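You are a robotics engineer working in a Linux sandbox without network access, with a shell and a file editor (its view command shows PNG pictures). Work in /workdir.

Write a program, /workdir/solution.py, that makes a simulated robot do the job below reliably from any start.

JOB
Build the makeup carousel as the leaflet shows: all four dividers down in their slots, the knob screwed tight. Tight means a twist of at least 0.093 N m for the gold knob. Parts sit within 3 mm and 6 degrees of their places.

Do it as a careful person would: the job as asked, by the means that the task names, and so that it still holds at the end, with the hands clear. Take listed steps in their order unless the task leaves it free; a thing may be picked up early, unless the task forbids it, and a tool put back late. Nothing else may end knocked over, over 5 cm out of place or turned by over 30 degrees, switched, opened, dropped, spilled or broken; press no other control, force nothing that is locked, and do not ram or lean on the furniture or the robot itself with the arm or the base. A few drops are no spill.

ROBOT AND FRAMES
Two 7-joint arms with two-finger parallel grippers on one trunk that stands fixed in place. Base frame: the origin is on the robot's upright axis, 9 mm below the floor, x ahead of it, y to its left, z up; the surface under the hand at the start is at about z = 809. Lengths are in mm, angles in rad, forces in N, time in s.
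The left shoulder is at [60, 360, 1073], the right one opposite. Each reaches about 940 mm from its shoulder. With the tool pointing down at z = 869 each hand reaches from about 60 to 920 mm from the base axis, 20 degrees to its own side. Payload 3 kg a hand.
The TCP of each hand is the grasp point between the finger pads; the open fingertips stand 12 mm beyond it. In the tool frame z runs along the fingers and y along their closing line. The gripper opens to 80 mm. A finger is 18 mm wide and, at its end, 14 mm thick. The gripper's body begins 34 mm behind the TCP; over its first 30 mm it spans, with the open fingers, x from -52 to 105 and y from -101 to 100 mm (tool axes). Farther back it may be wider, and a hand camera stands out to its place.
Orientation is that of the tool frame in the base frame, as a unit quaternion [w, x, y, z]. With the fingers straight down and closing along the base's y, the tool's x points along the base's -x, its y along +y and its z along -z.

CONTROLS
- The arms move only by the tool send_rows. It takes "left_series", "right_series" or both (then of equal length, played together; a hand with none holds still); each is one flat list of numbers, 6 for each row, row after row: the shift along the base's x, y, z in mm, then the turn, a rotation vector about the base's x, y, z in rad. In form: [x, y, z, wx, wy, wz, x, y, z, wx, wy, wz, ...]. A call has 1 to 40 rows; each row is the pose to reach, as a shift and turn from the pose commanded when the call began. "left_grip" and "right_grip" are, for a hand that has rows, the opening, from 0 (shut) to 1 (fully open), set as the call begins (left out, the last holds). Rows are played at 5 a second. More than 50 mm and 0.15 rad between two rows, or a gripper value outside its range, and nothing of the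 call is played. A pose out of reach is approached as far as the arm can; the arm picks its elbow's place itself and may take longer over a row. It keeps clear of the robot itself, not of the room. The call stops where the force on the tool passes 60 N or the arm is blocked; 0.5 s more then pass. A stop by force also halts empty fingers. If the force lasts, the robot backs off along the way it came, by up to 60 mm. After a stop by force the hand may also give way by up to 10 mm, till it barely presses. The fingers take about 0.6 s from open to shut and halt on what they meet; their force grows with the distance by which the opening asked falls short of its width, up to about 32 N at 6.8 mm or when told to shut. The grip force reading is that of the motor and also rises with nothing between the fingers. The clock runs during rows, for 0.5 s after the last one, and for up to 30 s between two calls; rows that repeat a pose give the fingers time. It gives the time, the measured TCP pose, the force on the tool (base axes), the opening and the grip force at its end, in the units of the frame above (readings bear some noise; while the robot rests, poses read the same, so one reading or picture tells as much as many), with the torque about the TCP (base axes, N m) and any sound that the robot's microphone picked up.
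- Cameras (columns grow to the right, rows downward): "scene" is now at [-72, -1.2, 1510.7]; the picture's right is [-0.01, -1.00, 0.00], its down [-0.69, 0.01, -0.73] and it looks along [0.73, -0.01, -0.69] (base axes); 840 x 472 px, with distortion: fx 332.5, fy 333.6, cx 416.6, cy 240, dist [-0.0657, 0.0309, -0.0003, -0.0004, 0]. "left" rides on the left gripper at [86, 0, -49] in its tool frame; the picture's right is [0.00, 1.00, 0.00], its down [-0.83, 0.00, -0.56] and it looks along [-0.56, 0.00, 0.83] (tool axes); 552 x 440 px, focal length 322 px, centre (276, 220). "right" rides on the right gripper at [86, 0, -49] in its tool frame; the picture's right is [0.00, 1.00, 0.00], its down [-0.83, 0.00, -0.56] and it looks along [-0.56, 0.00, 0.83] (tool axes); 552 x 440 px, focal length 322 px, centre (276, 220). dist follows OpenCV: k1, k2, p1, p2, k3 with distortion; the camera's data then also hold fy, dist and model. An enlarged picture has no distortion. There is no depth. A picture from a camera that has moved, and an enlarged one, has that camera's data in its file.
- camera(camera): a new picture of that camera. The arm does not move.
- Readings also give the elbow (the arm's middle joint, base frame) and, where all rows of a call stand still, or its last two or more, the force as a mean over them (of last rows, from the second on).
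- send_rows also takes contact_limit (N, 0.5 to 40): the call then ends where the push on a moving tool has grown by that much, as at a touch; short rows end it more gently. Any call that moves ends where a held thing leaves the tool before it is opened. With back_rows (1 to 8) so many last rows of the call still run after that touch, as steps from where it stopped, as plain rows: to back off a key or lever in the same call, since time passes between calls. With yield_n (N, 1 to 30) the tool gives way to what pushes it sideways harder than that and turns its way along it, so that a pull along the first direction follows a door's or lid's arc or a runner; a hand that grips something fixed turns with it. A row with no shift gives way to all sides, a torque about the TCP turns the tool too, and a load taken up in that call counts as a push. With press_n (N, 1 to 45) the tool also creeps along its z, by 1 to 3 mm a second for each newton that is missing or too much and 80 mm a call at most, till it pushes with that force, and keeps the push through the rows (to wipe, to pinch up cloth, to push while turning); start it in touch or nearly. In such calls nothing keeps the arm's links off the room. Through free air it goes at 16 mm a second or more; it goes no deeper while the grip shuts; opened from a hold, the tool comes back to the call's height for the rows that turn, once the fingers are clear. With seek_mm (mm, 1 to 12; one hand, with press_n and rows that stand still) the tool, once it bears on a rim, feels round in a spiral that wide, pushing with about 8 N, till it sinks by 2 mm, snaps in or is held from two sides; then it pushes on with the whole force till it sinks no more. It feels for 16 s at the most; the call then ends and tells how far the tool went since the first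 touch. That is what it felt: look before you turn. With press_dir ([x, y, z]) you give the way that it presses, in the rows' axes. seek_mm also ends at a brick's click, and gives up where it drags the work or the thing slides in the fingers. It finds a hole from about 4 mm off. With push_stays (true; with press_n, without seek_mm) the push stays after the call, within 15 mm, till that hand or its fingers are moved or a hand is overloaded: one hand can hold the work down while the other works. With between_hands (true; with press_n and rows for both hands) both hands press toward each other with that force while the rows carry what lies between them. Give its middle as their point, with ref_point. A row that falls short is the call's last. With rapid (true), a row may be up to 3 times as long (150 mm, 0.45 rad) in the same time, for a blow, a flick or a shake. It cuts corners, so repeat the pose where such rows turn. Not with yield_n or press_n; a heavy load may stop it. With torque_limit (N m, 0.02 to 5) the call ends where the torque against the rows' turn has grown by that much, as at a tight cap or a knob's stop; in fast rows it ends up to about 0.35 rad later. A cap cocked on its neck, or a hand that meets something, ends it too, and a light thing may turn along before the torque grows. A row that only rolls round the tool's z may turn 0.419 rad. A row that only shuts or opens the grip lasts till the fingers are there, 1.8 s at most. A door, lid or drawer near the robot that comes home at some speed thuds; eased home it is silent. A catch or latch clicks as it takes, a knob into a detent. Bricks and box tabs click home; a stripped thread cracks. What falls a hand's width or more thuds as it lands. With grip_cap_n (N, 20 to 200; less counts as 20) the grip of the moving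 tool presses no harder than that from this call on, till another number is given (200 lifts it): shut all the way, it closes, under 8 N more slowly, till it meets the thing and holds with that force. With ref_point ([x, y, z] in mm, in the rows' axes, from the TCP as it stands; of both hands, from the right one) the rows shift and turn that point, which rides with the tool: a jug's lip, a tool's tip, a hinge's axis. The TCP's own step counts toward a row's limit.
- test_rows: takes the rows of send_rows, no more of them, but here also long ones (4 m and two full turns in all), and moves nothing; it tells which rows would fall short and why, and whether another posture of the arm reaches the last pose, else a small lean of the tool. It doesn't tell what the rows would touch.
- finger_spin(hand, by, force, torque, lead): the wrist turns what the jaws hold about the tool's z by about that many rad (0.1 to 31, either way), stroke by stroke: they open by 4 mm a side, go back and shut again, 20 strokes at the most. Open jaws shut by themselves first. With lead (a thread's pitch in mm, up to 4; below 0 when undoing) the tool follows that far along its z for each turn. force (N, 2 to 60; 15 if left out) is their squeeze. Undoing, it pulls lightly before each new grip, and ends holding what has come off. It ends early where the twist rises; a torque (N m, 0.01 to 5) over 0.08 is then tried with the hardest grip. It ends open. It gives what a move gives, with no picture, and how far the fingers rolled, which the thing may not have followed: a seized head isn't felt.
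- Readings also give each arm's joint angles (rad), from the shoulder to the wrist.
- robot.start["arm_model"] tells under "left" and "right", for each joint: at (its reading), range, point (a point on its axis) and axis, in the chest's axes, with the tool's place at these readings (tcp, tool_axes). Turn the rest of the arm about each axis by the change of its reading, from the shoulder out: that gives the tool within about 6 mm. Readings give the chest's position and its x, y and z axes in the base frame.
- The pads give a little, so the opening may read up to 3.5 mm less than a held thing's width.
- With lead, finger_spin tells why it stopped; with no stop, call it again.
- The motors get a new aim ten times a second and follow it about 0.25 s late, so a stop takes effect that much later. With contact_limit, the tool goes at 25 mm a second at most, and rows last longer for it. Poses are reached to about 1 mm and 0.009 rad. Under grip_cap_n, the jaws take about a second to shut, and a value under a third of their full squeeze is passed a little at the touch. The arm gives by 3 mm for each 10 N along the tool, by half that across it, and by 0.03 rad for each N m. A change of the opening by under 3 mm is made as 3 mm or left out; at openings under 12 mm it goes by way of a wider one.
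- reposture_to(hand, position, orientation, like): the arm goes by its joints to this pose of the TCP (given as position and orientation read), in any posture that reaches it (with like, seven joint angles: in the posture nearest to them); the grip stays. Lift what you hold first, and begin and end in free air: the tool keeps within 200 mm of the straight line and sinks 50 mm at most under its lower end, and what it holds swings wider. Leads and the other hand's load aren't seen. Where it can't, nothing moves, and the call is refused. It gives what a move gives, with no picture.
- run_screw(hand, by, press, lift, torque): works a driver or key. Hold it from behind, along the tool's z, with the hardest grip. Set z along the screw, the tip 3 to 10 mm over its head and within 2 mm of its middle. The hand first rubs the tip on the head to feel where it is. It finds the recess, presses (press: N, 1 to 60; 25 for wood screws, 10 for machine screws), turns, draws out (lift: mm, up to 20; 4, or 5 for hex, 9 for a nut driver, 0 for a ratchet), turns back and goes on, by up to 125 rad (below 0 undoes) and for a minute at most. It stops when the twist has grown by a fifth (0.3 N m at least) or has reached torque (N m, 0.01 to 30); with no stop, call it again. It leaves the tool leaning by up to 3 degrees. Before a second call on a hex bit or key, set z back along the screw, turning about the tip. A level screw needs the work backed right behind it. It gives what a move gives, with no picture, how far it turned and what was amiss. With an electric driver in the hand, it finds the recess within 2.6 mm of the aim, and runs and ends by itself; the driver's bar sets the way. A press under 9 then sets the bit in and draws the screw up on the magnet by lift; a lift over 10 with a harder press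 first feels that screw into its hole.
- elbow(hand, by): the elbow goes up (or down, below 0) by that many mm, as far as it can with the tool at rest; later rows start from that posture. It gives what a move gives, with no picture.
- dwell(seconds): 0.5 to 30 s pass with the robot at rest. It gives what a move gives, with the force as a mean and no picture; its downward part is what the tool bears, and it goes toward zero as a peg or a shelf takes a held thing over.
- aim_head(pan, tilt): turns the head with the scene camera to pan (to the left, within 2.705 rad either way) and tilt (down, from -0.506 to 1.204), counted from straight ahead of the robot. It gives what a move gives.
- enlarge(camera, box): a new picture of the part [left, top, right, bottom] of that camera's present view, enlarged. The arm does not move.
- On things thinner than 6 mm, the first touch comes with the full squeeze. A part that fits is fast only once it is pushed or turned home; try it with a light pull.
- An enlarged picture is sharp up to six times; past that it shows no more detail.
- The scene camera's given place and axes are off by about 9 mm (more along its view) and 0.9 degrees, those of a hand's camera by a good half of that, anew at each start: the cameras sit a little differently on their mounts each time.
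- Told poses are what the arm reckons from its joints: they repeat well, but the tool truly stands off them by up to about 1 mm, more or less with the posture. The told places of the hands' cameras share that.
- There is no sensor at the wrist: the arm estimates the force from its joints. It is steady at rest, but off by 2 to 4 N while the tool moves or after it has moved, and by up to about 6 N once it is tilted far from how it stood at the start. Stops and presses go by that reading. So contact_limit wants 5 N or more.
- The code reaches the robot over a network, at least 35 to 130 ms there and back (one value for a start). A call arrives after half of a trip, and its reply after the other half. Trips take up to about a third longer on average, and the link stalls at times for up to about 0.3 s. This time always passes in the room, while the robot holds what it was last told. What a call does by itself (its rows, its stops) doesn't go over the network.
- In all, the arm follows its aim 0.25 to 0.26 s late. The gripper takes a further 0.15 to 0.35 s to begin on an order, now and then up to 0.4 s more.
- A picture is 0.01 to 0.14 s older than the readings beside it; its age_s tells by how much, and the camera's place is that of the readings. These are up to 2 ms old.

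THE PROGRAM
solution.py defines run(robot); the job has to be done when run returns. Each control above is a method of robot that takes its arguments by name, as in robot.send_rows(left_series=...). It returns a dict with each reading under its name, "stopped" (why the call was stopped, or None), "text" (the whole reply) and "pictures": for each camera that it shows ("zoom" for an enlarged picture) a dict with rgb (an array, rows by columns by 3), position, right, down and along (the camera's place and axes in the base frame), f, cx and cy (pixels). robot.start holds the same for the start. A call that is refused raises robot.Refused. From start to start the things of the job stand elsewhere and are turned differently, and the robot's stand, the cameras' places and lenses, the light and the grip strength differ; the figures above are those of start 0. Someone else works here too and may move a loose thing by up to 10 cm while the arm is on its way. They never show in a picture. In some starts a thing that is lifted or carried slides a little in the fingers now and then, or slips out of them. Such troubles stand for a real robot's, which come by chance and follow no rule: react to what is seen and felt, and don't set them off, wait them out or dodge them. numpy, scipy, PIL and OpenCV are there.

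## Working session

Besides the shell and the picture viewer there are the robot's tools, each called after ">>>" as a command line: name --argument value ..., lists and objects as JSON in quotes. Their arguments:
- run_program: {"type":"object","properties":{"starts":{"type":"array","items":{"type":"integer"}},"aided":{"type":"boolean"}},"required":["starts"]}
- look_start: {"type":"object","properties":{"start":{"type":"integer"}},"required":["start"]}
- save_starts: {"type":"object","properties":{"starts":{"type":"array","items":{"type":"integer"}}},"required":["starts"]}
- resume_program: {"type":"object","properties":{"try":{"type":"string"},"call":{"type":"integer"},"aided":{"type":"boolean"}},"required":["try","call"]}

Start 0 reads:
clock: 0.0
left_position: [480.4, 271.9, 1083.0]
left_orientation: [0.0, 0.0, 1.0, 0.0]
left_force: [0.0, 0.0, 0.0]
left_moment: [0.0, 0.0, 0.0]
left_opening: 80.0
left_grip_force: 0.0
left_joint angles: [0.077, -0.37, 0.12, 2.426, 0.049, 1.084, 0.166]
left_elbow: [22.0, 352.9, 1397.1]
right_position: [542.3, -224.1, 1080.6]
right_orientation: [0.0, 0.001, 1.0, 0.0]
right_force: [0.0, 0.0, 0.0]
right_moment: [0.0, 0.0, 0.0]
right_opening: 80.0
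right_grip_force: 0.0
right_joint angles: [0.169, -0.145, 0.101, 2.211, 0.017, 1.075, 0.264]
right_elbow: [93.2, -345.9, 1398.0]
chest position: [0.1, -0.1, 1073.0]
chest axes: [[1.0, 0.0, 0.0], [0.0, 1.0, 0.0], [0.0, 0.0, 1.0]]
head pan, tilt: [-0.014, 0.756]
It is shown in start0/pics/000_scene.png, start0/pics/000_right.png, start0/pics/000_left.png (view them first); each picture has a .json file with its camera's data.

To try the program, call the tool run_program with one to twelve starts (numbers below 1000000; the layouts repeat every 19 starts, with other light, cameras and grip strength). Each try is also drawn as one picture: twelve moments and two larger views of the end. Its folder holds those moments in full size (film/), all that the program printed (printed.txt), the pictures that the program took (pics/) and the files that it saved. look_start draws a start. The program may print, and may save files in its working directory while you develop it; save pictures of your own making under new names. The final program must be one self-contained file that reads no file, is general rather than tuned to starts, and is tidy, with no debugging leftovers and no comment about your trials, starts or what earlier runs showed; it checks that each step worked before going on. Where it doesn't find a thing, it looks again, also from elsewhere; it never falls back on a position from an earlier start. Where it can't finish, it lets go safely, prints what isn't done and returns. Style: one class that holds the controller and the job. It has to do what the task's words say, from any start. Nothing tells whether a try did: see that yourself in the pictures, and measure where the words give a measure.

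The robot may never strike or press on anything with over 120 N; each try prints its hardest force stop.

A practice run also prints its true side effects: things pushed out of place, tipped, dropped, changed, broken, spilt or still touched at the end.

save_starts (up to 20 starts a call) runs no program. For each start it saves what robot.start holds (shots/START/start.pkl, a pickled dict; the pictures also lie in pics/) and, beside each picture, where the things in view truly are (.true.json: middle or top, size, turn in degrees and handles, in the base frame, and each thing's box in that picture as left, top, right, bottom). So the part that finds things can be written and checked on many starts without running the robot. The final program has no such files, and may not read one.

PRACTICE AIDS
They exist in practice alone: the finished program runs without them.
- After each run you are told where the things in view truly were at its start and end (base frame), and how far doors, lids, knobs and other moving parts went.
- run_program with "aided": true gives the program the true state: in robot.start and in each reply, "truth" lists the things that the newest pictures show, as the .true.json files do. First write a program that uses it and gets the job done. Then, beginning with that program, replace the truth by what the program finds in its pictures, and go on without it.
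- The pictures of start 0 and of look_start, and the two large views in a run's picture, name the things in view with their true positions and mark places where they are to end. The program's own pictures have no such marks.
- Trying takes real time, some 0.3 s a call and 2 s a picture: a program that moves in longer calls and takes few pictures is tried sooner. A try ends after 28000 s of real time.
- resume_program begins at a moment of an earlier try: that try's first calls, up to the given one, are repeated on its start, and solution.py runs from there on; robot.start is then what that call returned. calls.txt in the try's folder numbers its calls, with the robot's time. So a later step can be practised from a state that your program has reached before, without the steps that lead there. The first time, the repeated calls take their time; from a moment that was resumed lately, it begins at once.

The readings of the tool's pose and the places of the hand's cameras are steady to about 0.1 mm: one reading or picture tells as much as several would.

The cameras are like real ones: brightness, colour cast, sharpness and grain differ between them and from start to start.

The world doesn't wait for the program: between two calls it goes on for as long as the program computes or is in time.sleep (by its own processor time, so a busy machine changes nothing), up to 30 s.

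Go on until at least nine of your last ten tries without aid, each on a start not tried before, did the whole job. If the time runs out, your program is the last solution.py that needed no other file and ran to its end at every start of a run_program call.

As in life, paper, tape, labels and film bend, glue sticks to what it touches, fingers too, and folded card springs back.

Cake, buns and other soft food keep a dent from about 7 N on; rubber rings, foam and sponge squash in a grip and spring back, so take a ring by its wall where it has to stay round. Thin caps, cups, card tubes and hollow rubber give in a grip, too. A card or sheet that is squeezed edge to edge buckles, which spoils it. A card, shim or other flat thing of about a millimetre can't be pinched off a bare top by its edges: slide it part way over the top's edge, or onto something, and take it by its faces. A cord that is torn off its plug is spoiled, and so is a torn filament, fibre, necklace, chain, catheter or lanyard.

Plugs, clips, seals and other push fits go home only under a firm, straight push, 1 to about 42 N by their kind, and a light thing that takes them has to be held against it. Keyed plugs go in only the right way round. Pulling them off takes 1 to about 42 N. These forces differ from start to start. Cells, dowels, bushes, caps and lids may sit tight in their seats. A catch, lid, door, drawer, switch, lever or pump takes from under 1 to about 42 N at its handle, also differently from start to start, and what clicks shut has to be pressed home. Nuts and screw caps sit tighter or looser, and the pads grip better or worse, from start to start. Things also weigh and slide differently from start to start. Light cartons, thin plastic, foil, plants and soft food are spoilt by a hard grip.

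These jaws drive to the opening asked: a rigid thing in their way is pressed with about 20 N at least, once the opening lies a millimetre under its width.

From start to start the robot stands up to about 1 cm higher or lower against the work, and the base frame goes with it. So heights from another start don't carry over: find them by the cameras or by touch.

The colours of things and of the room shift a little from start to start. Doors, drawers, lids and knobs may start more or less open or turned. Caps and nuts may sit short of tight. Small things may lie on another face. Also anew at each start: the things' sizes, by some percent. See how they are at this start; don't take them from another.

```bash
cd /workdir; ls -laR . | head -50; cat start0/pics/*.json
```

```text
.:
total 16
drwxr-xr-x  4 agent agent 4096 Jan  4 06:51 .
drwxr-xr-x 22 root  root  4096 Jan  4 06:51 ..
drwxr-xr-x  2 agent agent 4096 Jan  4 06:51 pics
drwxr-xr-x  3 agent agent 4096 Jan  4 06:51 start0

./pics:
total 8
drwxr-xr-x 2 agent agent 4096 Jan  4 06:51 .
drwxr-xr-x 4 agent agent 4096 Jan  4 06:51 ..

./start0:
total 12
drwxr-xr-x 3 agent agent 4096 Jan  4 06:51 .
drwxr-xr-x 4 agent agent 4096 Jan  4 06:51 ..
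drwxr-xr-x 2 agent agent 4096 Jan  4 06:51 pics

./start0/pics:
total 1176
drwxr-xr-x 2 agent agent   4096 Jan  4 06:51 .
drwxr-xr-x 3 agent agent   4096 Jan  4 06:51 ..
-rw-r--r-- 1 agent agent    195 Jan  1  1970 000_left.json
-rw-r--r-- 1 agent agent 313360 Jan  1  1970 000_left.png
-rw-r--r-- 1 agent agent    191 Jan  1  1970 000_right.json
-rw-r--r-- 1 agent agent 372246 Jan  1  1970 000_right.png
-rw-r--r-- 1 agent agent    275 Jan  1  1970 000_scene.json
-rw-r--r-- 1 agent agent 495117 Jan  1  1970 000_scene.png
{"position": [395.1, 271.3, 1131.7], "right": [0.0006, 1.0, -0.0004], "down": [0.8275, -0.0003, 0.5615], "along": [0.5615, -0.0007, -0.8275], "f": 322.3, "cx": 276.0, "cy": 220.0, "age_s": 0.027}{"position": [456.1, -224.0, 1130.5], "right": [0.0024, 1.0, 0.0], "down": [0.8272, -0.002, 0.5619], "along": [0.5619, -0.0013, -0.8272], "f": 322.3, "cx": 276.0, "cy": 220.0, "age_s": 0.028}{"position": [-72.0, -1.2, 1510.7], "right": [-0.0132, -0.9999, 0.0], "down": [-0.6856, 0.009, -0.7279], "along": [0.7278, -0.0096, -0.6857], "f": 332.5, "cx": 416.6, "cy": 240.0, "fy": 333.6, "dist": [-0.0657, 0.0309, -0.0003, -0.0004, 0], "model": "radial", "age_s": 0.027}
```

View /workdir/start0/pics/000_scene.png

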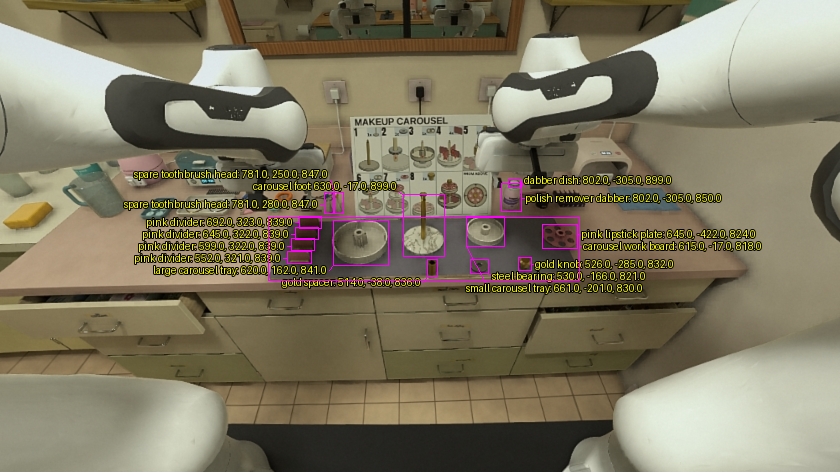

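View /workdir/start0/pics/000_right.png

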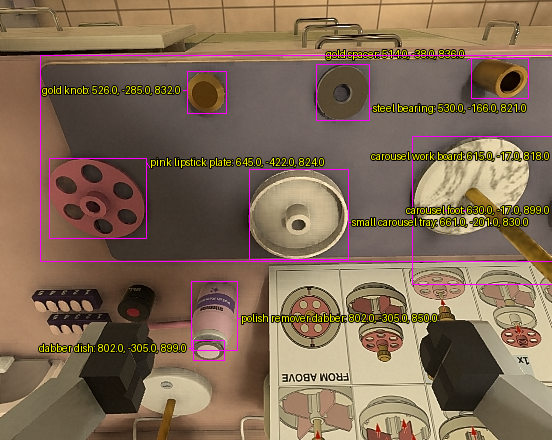

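View /workdir/start0/pics/000_left.png

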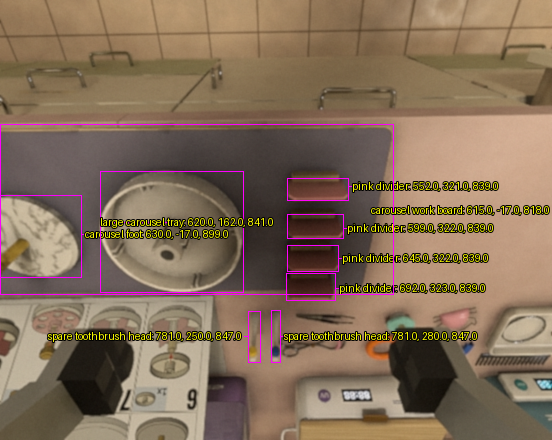

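```bash
cd /workdir; cat > solution.py <<'EOF'
import numpy as np
def run(robot):
    s = robot.start
    print(s.keys())
    print(s['text'])
    print(s.get('truth'))
    print(s['arm_model'])
    r = robot.enlarge(camera='scene', box=[345,110,505,220])
    print(r.keys(), r['text'])
    print({k:(v if k!='rgb' else v.shape) for k,v in r['pictures']['zoom'].items()})
    robot.enlarge(camera='scene', box=[345,120,430,175])
    robot.enlarge(camera='scene', box=[415,120,500,175])
    robot.enlarge(camera='scene', box=[345,165,430,220])
    robot.enlarge(camera='scene', box=[415,165,500,220])
    robot.enlarge(camera='scene', box=[270,195,410,285])
    robot.enlarge(camera='scene', box=[370,185,510,285])
    robot.enlarge(camera='scene', box=[460,195,600,285])
EOF
python3 -c "import numpy,scipy,cv2,PIL;print(numpy.__version__,scipy.__version__,cv2.__version__)"; nproc; free -g
```

```text
2.3.5 1.16.1 4.12.0
2
               total        used        free      shared  buff/cache   available
Mem:               3           0           3           0           0           3
Swap:              0           0           0
```

>>> run_program --starts '[0]' --aided true

```text
start 0: the program ran to its end; ended at 1 s after 8 calls; force stops 0; side effects: none; picture: runs/001_start0/film.png
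truly, at the start (base frame, mm): carousel foot middle [630.0, -17.0, 899.0], turned -89.0 degrees; steel bearing middle [530.0, -166.0, 821.0], turned -55.0 degrees; large carousel tray middle [620.0, 162.0, 841.0], turned -77.0 degrees; gold spacer middle [514.0, -38.0, 836.0], turned 27.0 degrees; small carousel tray middle [661.0, -201.0, 830.0], turned -89.0 degrees; pink lipstick plate middle [645.0, -422.0, 824.0], turned 173.0 degrees; pink divider middle [552.0, 321.0, 839.0], turned -89.0 degrees; pink divider middle [599.0, 322.0, 839.0], turned -89.0 degrees; pink divider middle [645.0, 322.0, 839.0], turned -89.0 degrees; pink divider middle [692.0, 323.0, 839.0], turned -89.0 degrees; gold knob middle [526.0, -285.0, 832.0], turned -45.0 degrees; dabber dish middle [802.0, -305.0, 899.0], slid to -0.0 (shut 0.0, open 4.0); carousel work board middle [615.0, -17.0, 818.0], turned -89.0 degrees; polish remover dabber middle [802.0, -305.0, 850.0], turned -89.0 degrees; spare toothbrush head middle [781.0, 280.0, 847.0], turned -89.0 degrees; spare toothbrush head middle [781.0, 250.0, 847.0], turned -89.0 degrees
truly, at the end (base frame, mm): carousel foot middle [630.0, -17.0, 899.0], turned -89.0 degrees; steel bearing middle [530.0, -166.0, 821.0], turned -55.0 degrees; large carousel tray middle [620.0, 162.0, 841.0], turned -77.0 degrees; gold spacer middle [514.0, -38.0, 836.0], turned 27.0 degrees; small carousel tray middle [661.0, -201.0, 830.0], turned -89.0 degrees; pink lipstick plate middle [645.0, -422.0, 824.0], turned 173.0 degrees; pink divider middle [552.0, 321.0, 839.0], turned -89.0 degrees; pink divider middle [599.0, 322.0, 839.0], turned -89.0 degrees; pink divider middle [645.0, 322.0, 839.0], turned -89.0 degrees; pink divider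 middle [692.0, 323.0, 839.0], turned -89.0 degrees; gold knob middle [526.0, -285.0, 832.0], turned -45.0 degrees; dabber dish middle [802.0, -305.0, 899.0], slid to -0.0 (shut 0.0, open 4.0); carousel work board middle [615.0, -17.0, 818.0], turned -89.0 degrees; polish remover dabber middle [802.0, -305.0, 850.0], turned -89.0 degrees; spare toothbrush head middle [781.0, 280.0, 847.0], turned -89.0 degrees; spare toothbrush head middle [781.0, 250.0, 847.0], turned -89.0 degrees
truly, parts that move: dabber dish slides from 0 (shut) to 4 (open) mm: -0 at the start, -0 to -0 on the way, -0 at the end
e': [615.0, -17.0, 818.0], 'size': [834.0, 229.0, 19.0], 'yaw': -89.0, 'tilt': 0, 'foot_top_z': [809.0, 828.0]}, {'name': 'polish remover dabber', 'centre': [802.0, -305.0, 850.0], 'size': [54.0, 54.0, 83.0], 'yaw': -89.0, 'tilt': 0, 'foot_top_z': [809.0, 892.0]}, {'name': 'spare toothbrush head', 'centre': [781.0, 280.0, 847.0], 'size': [14.0, 14.0, 76.0], 'yaw': -89.0, 'tilt': 0, 'foot_top_z': [809.0, 885.0]}, {'name': 'spare toothbrush head', 'centre': [781.0, 250.0, 847.0], 'size': [14.0, 14.0, 76.0], 'yaw': -89.0, 'tilt': 0, 'foot_top_z': [809.0, 885.0]}]
{'left': {'at': [0.07749, -0.36914, 0.12008, 2.42531, 0.04904, 1.08385, 0.1665], 'range': [[-2.86234, 2.86234], [-1.72788, 1.72788], [-2.86234, 2.86234], [0.10472, 3.03687], [-2.86234, 2.86234], [-0.57596, 3.12414], [-3.64774, 2.07694]], 'point': [[60.0, 360.0, 0.0], [60.0, 360.0, 0.0], [-53.7, 368.8, 294.7], [21.7, 353.1, 324.3], [393.7, 286.4, 217.3], [393.7, 286.4, 217.3], [480.5, 271.8, 110.3]], 'axis': [[0.0, 0.0, -1.0], [0.0774, 0.997, 0.0], [0.3598, -0.0279, -0.9326], [0.1882, 0.9812, 0.0432], [-0.8714, 0.1465, 0.4682], [0.1658, 0.9862, -0.0001], [0.0003, 0.0, 1.0]], 'slides': [False, False, False, False, False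, False, False], 'tcp': [480.4, 271.8, 10.3], 'tool_axes': [[-1.0, 0.0, 0.0003], [0.0, 1.0, 0.0], [-0.0003, 0.0, -1.0]]}, 'right': {'at': [0.1693, -0.14556, 0.10123, 2.21081, 0.01676, 1.0753, 0.26267], 'range': [[-2.86234, 2.86234], [-1.72788, 1.72788], [-2.86234, 2.86234], [0.10472, 3.03687], [-2.86234, 2.86234], [-0.57596, 3.12414], [-3.64774, 2.07694]], 'point': [[60.0, -360.0, 0.0], [60.0, -360.0, 0.0], [14.8, -367.7, 312.7], [93.4, -345.8, 324.6], [457.3, -247.0, 214.7], [457.3, -247.0, 214.7], [542.4, -224.2, 107.7]], 'axis': [[0.0, 0.0, 1.0], [-0.1685, 0.9857, 0.0], [-0.143, -0.0244, 0.9894], [-0.2662, 0.9638, -0.0147], [0.85, 0.2275, -0.4751], [-0.2585, 0.966, 0.0001], [0.0003, 0.0002, -1.0]], 'slides': [False, False, False, False, False, False, False], 'tcp': [542.4, -224.2, 7.7], 'tool_axes': [[-1.0, 0.0013, -0.0003], [0.0013, 1.0, 0.0002], [0.0003, 0.0002, -1.0]]}}
dict_keys(['stopped', 'text', '4.26 times; it has an f, cx and cy of its own', 'truth', 'pictures']) 4.26 times; it has an f, cx and cy of its own
{'position': array([-7.2000e+01, -1.2000e+00,  1.5107e+03]), 'right': array([-0.0132, -0.9999,  0.    ]), 'down': array([-0.6856,  0.009 , -0.7279]), 'along': array([ 0.7278, -0.0096, -0.6857]), 'f': 1416.5, 'cx': 383.3, 'cy': 559.2, 'age_s': 0.014, 'rgb': (475, 840, 3)}
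```

>>> save_starts --starts '[0,1,2,3,4,5,6,7,8,9,10,11,12,13,14,15,16,17,18,19]'

```text
shots/0: start.pkl, pics/000_scene.true.json, pics/000_right.true.json, pics/000_left.true.json
shots/1: start.pkl, pics/000_scene.true.json, pics/000_right.true.json, pics/000_left.true.json
shots/2: start.pkl, pics/000_scene.true.json, pics/000_right.true.json, pics/000_left.true.json
shots/3: start.pkl, pics/000_scene.true.json, pics/000_right.true.json, pics/000_left.true.json
shots/4: start.pkl, pics/000_scene.true.json, pics/000_right.true.json, pics/000_left.true.json
shots/5: start.pkl, pics/000_scene.true.json, pics/000_right.true.json, pics/000_left.true.json
shots/6: start.pkl, pics/000_scene.true.json, pics/000_right.true.json, pics/000_left.true.json
shots/7: start.pkl, pics/000_scene.true.json, pics/000_right.true.json, pics/000_left.true.json
shots/8: start.pkl, pics/000_scene.true.json, pics/000_right.true.json, pics/000_left.true.json
shots/9: start.pkl, pics/000_scene.true.json, pics/000_right.true.json, pics/000_left.true.json
shots/10: start.pkl, pics/000_scene.true.json, pics/000_right.true.json, pics/000_left.true.json
shots/11: start.pkl, pics/000_scene.true.json, pics/000_right.true.json, pics/000_left.true.json
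shots/12: start.pkl, pics/000_scene.true.json, pics/000_right.true.json, pics/000_left.true.json
shots/13: start.pkl, pics/000_scene.true.json, pics/000_right.true.json, pics/000_left.true.json
shots/14: start.pkl, pics/000_scene.true.json, pics/000_right.true.json, pics/000_left.true.json
shots/15: start.pkl, pics/000_scene.true.json, pics/000_right.true.json, pics/000_left.true.json
shots/16: start.pkl, pics/000_scene.true.json, pics/000_right.true.json, pics/000_left.true.json
shots/17: start.pkl, pics/000_scene.true.json, pics/000_right.true.json, pics/000_left.true.json
shots/18: start.pkl, pics/000_scene.true.json, pics/000_right.true.json, pics/000_left.true.json
shots/19: start.pkl, pics/000_scene.true.json, pics/000_right.true.json, pics/000_left.true.json
```

```bash
cd /workdir; ls -R runs/001_start0 shots/0; head -c 6000 runs/001_start0/printed.txt; echo; cat shots/0/pics/000_scene.true.json
```

```text
runs/001_start0:
calls.txt
film
film.png
pics
printed.txt
solution.py

runs/001_start0/film:
00_0s.png
01_0s.png
02_0s.png
03_0s.png
04_0s.png
05_0s.png
06_1s.png
07_1s.png
08_1s.png
09_1s.png
10_1s.png
11_1s.png

runs/001_start0/pics:
000_left.json
000_left.png
000_right.json
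000_right.png
000_scene.json
000_scene.png
001_zoom.json
001_zoom.png
002_zoom.json
002_zoom.png
003_zoom.json
003_zoom.png
004_zoom.json
004_zoom.png
005_zoom.json
005_zoom.png
006_zoom.json
006_zoom.png
007_zoom.json
007_zoom.png
008_zoom.json
008_zoom.png

shots/0:
pics
start.pkl

shots/0/pics:
000_left.json
000_left.png
000_left.true.json
000_right.json
000_right.png
000_right.true.json
000_scene.json
000_scene.png
000_scene.true.json
dict_keys(['stopped', 'text', 'clock', 'left_position', 'left_orientation', 'left_force', 'left_moment', 'left_opening', 'left_grip_force', 'left_joint angles', 'left_elbow', 'right_position', 'right_orientation', 'right_force', 'right_moment', 'right_opening', 'right_grip_force', 'right_joint angles', 'right_elbow', 'chest position', 'chest axes', 'head pan, tilt', 'truth', 'pictures', 'arm_model'])
clock: 0.0
left_position: [480.4, 271.9, 1083.0]
left_orientation: [0.0, 0.0, 1.0, 0.0]
left_force: [0.0, 0.0, 0.0]
left_moment: [0.0, 0.0, 0.0]
left_opening: 80.0
left_grip_force: 0.0
left_joint angles: [0.077, -0.37, 0.12, 2.426, 0.049, 1.084, 0.166]
left_elbow: [22.0, 352.9, 1397.1]
right_position: [542.3, -224.1, 1080.6]
right_orientation: [0.0, 0.001, 1.0, 0.0]
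right_force: [0.0, 0.0, 0.0]
right_moment: [0.0, 0.0, 0.0]
right_opening: 80.0
right_grip_force: 0.0
right_joint angles: [0.169, -0.145, 0.101, 2.211, 0.017, 1.075, 0.264]
right_elbow: [93.2, -345.9, 1398.0]
chest position: [0.1, -0.1, 1073.0]
chest axes: [[1.0, 0.0, 0.0], [0.0, 1.0, 0.0], [0.0, 0.0, 1.0]]
head pan, tilt: [-0.014, 0.756]
[{'name': 'carousel foot', 'centre': [630.0, -17.0, 899.0], 'size': [116.0, 116.0, 165.0], 'yaw': -89.0, 'tilt': 0, 'foot_top_z': [816.0, 982.0]}, {'name': 'steel bearing', 'centre': [530.0, -166.0, 821.0], 'size': [47.0, 44.0, 9.0], 'yaw': -55.0, 'tilt': 0, 'foot_top_z': [816.0, 825.0]}, {'name': 'large carousel tray', 'centre': [620.0, 162.0, 841.0], 'size': [152.0, 152.0, 48.0], 'yaw': -77.0, 'tilt': 0, 'foot_top_z': [816.0, 865.0]}, {'name': 'gold spacer', 'centre': [514.0, -38.0, 836.0], 'size': [22.0, 22.0, 39.0], 'yaw': 27.0, 'tilt': 0, 'foot_top_z': [816.0, 855.0]}, {'name': 'small carousel tray', 'centre': [661.0, -201.0, 830.0], 'size': [106.0, 106.0, 27.0], 'yaw': -89.0, 'tilt': 0, 'foot_top_z': [816.0, 844.0]}, {'name': 'pink lipstick plate', 'centre': [645.0, -422.0, 824.0], 'size': [101.0, 101.0, 16.0], 'yaw': 173.0, 'tilt': 0, 'foot_top_z': [816.0, 832.0]}, {'name': 'pink divider', 'centre': [552.0, 321.0, 839.0], 'size': [59.0, 3.0, 45.0], 'yaw': -89.0, 'tilt': 0, 'foot_top_z': [816.0, 861.0]}, {'name': 'pink divider', 'centre': [599.0, 322.0, 839.0], 'size': [59.0, 3.0, 45.0], 'yaw': -89.0, 'tilt': 0, 'foot_top_z': [816.0, 861.0]}, {'name': 'pink divider', 'centre': [645.0, 322.0, 839.0], 'size': [59.0, 3.0, 45.0], 'yaw': -89.0, 'tilt': 0, 'foot_top_z': [816.0, 861.0]}, {'name': 'pink divider', 'centre': [692.0, 323.0, 839.0], 'size': [59.0, 3.0, 45.0], 'yaw': -89.0, 'tilt': 0, 'foot_top_z': [816.0, 861.0]}, {'name': 'gold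 knob', 'centre': [526.0, -285.0, 832.0], 'size': [31.0, 31.0, 31.0], 'yaw': -45.0, 'tilt': 0, 'foot_top_z': [816.0, 847.0]}, {'name': 'dabber dish', 'centre': [802.0, -305.0, 899.0], 'handles': [[802.0, -305.0, 901.0]], 'moves': 'slides', 'axis': [0.0, 0.0, -1.0], 'now': -0.0, 'shut_open': [0.0, 4.0]}, {'name': 'carousel work board', 'centre': [615.0, -17.0, 818.0], 'size': [834.0, 229.0, 19.0], 'yaw': -89.0, 'tilt': 0, 'foot_top_z': [809.0, 828.0]}, {'name': 'polish remover dabber', 'centre': [802.0, -305.0, 850.0], 'size': [54.0, 54.0, 83.0], 'yaw': -89.0, 'tilt': 0, 'foot_top_z': [809.0, 892.0]}, {'name': 'spare toothbrush head', 'centre': [781.0, 280.0, 847.0], 'size': [14.0, 14.0, 76.0], 'yaw': -89.0, 'tilt': 0, 'foot_top_z': [809.0, 885.0]}, {'name': 'spare toothbrush head', 'centre': [781.0, 250.0, 847.0], 'size': [14.0, 14.0, 76.0], 'yaw': -89.0, 'tilt': 0, 'foot_top_z': [809.0, 885.0]}]
{'left': {'at': [0.07749, -0.36914, 0.12008, 2.42531, 0.04904, 1.08385, 0.1665], 'range': [[-2.86234, 2.86234], [-1.72788, 1.72788], [-2.86234, 2.86234], [0.10472, 3.03687], [-2.86234, 2.86234], [-0.57596, 3.12414], [-3.64774, 2.07694]], 'point': [[60.0, 360.0, 0.0], [60.0, 360.0, 0.0], [-53.7, 368.8, 294.7], [21.7, 353.1, 324.3], [393.7, 286.4, 217.3], [393.7, 286.4, 217.3], [480.5, 271.8, 110.3]], 'axis': [[0.0, 0.0, -1.0], [0.0774, 0.997, 0.0], [0.3598, -0.0279, -0.9326], [0.1882, 0.9812, 0.0432], [-0.8714, 0.1465, 0.4682], [0.1658, 0.9862, -0.0001], [0.0003, 0.0, 1.0]], 'slides': [False, False, False, False, False, False, False], 'tcp': [480.4, 271.8, 10.3], 'tool_axes': [[-1.0, 0.0, 0.0003], [0.0, 1.0, 0.0], [-0.0003, 0.0, -1.0]]}, 'right': {'at': [0.1693, -0.14556, 0.10123, 2.21081, 0.01676, 1.0753, 0.26267], 'range': [[-2.86234, 2.86234], [-1.72788, 1.72788], [-2.86234, 2.86234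], [0.10472, 3.03687], [-2.86234, 2.86234], [-0.57596, 3.12414], [-3.64774, 2.07694]], 'point': [[60.0, -360.0, 0.0], [60.0, -360.0, 0.0], [14.8, -367.7, 312.7], [93.4, -345.8, 324.6], [457.3, -247.0, 214.7], [457.3, -247.0, 214.7], [542.4, -224.2, 107.7]], 'axis': [[0.0, 0.0, 1.0], [-0.1685, 0.9857, 0.0], [-0.143, -0.0244, 0.9894], [-0.2662, 0.9638, -0.0147], [0.85, 0.2275, -0.4751], [-0.2585, 0.966, 0.0001], [0.0003, 0.0002, -1.0]], 'slides': [False, False, False, False, False, False, False], 'tcp': [542.4, -224.2, 7.7], 'tool_axes': [[-1.0, 0.0013, -0.0003], [0.0013, 1.0, 0.0002], [0.0003, 0.0002, -1.0]]}}
dict_keys(['stopped', 'text', '4.26 times; it has an f, cx and cy of its own', 'truth', 'pictures']) 4.26 times; it has an f, cx and cy of its own
{'position': array([-7.2000e+01, -1.2000e+00,  1.5107e+03]), 'right': array([-0.0132, -0.9999,  0.    ]), 'down': array([-0.6856,  0.009 , -0.7279]), 'along': array([ 0.7278, -0.0096, -0.6857]), 'f': 1416.5, 'cx': 383.3, 'cy': 559.2, 'age_s': 0.014, 'rgb': (475, 840, 3)}

{"time_s": 0.0, "things": [{"name": "carousel foot", "centre": [630.0, -17.0, 899.0], "size": [116.0, 116.0, 165.0], "yaw": -89.0, "tilt": 0, "foot_top_z": [816.0, 982.0], "box": [403, 194, 444, 256]}, {"name": "steel bearing", "centre": [530.0, -166.0, 821.0], "size": [47.0, 44.0, 9.0], "yaw": -55.0, "tilt": 0, "foot_top_z": [816.0, 825.0], "box": [470, 259, 488, 273]}, {"name": "large carousel tray", "centre": [620.0, 162.0, 841.0], "size": [152.0, 152.0, 48.0], "yaw": -77.0, "tilt": 0, "foot_top_z": [816.0, 865.0], "box": [333, 220, 388, 265]}, {"name": "gold spacer", "centre": [514.0, -38.0, 836.0], "size": [22.0, 22.0, 39.0], "yaw": 27.0, "tilt": 0, "foot_top_z": [816.0, 855.0], "box": [427, 259, 437, 276]}, {"name": "small carousel tray", "centre":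 [661.0, -201.0, 830.0], "size": [106.0, 106.0, 27.0], "yaw": -89.0, "tilt": 0, "foot_top_z": [816.0, 844.0], "box": [466, 216, 504, 246]}, {"name": "pink lipstick plate", "centre": [645.0, -422.0, 824.0], "size": [101.0, 101.0, 16.0], "yaw": 173.0, "tilt": 0, "foot_top_z": [816.0, 832.0], "box": [542, 224, 577, 248]}, {"name": "pink divider", "centre": [552.0, 321.0, 839.0], "size": [59.0, 3.0, 45.0], "yaw": -89.0, "tilt": 0, "foot_top_z": [816.0, 861.0], "box": [287, 251, 311, 263]}, {"name": "pink divider", "centre": [599.0, 322.0, 839.0], "size": [59.0, 3.0, 45.0], "yaw": -89.0, "tilt": 0, "foot_top_z": [816.0, 861.0], "box": [291, 238, 314, 250]}, {"name": "pink divider", "centre": [645.0, 322.0, 839.0], "size": [59.0, 3.0, 45.0], "yaw": -89.0, "tilt": 0, "foot_top_z": [816.0, 861.0], "box": [295, 227, 318, 239]}, {"name": "pink divider", "centre": [692.0, 323.0, 839.0], "size": [59.0, 3.0, 45.0], "yaw": -89.0, "tilt": 0, "foot_top_z": [816.0, 861.0], "box": [299, 216, 321, 228]}, {"name": "gold knob", "centre": [526.0, -285.0, 832.0], "size": [31.0, 31.0, 31.0], "yaw": -45.0, "tilt": 0, "foot_top_z": [816.0, 847.0], "box": [518, 257, 531, 270]}, {"name": "dabber dish", "centre": [802.0, -305.0, 899.0], "handles": [[802.0, -305.0, 901.0]], "moves": "slides", "axis": [0.0, 0.0, -1.0], "now": -0.0, "shut_open": [0.0, 4.0], "box": [508, 179, 520, 187]}, {"name": "carousel work board", "centre": [615.0, -17.0, 818.0], "size": [834.0, 229.0, 19.0], "yaw": -89.0, "tilt": 0, "foot_top_z": [809.0, 828.0], "box": [268, 217, 579, 280]}, {"name": "polish remover dabber", "centre": [802.0, -305.0, 850.0], "size": [54.0, 54.0, 83.0], "yaw": -89.0, "tilt": 0, "foot_top_z": [809.0, 892.0], "box": [501, 183, 521, 211]}, {"name": "spare toothbrush head", "centre": [781.0, 280.0, 847.0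], "size": [14.0, 14.0, 76.0], "yaw": -89.0, "tilt": 0, "foot_top_z": [809.0, 885.0], "box": [324, 192, 333, 213]}, {"name": "spare toothbrush head", "centre": [781.0, 250.0, 847.0], "size": [14.0, 14.0, 76.0], "yaw": -89.0, "tilt": 0, "foot_top_z": [809.0, 885.0], "box": [334, 192, 343, 213]}]}
```

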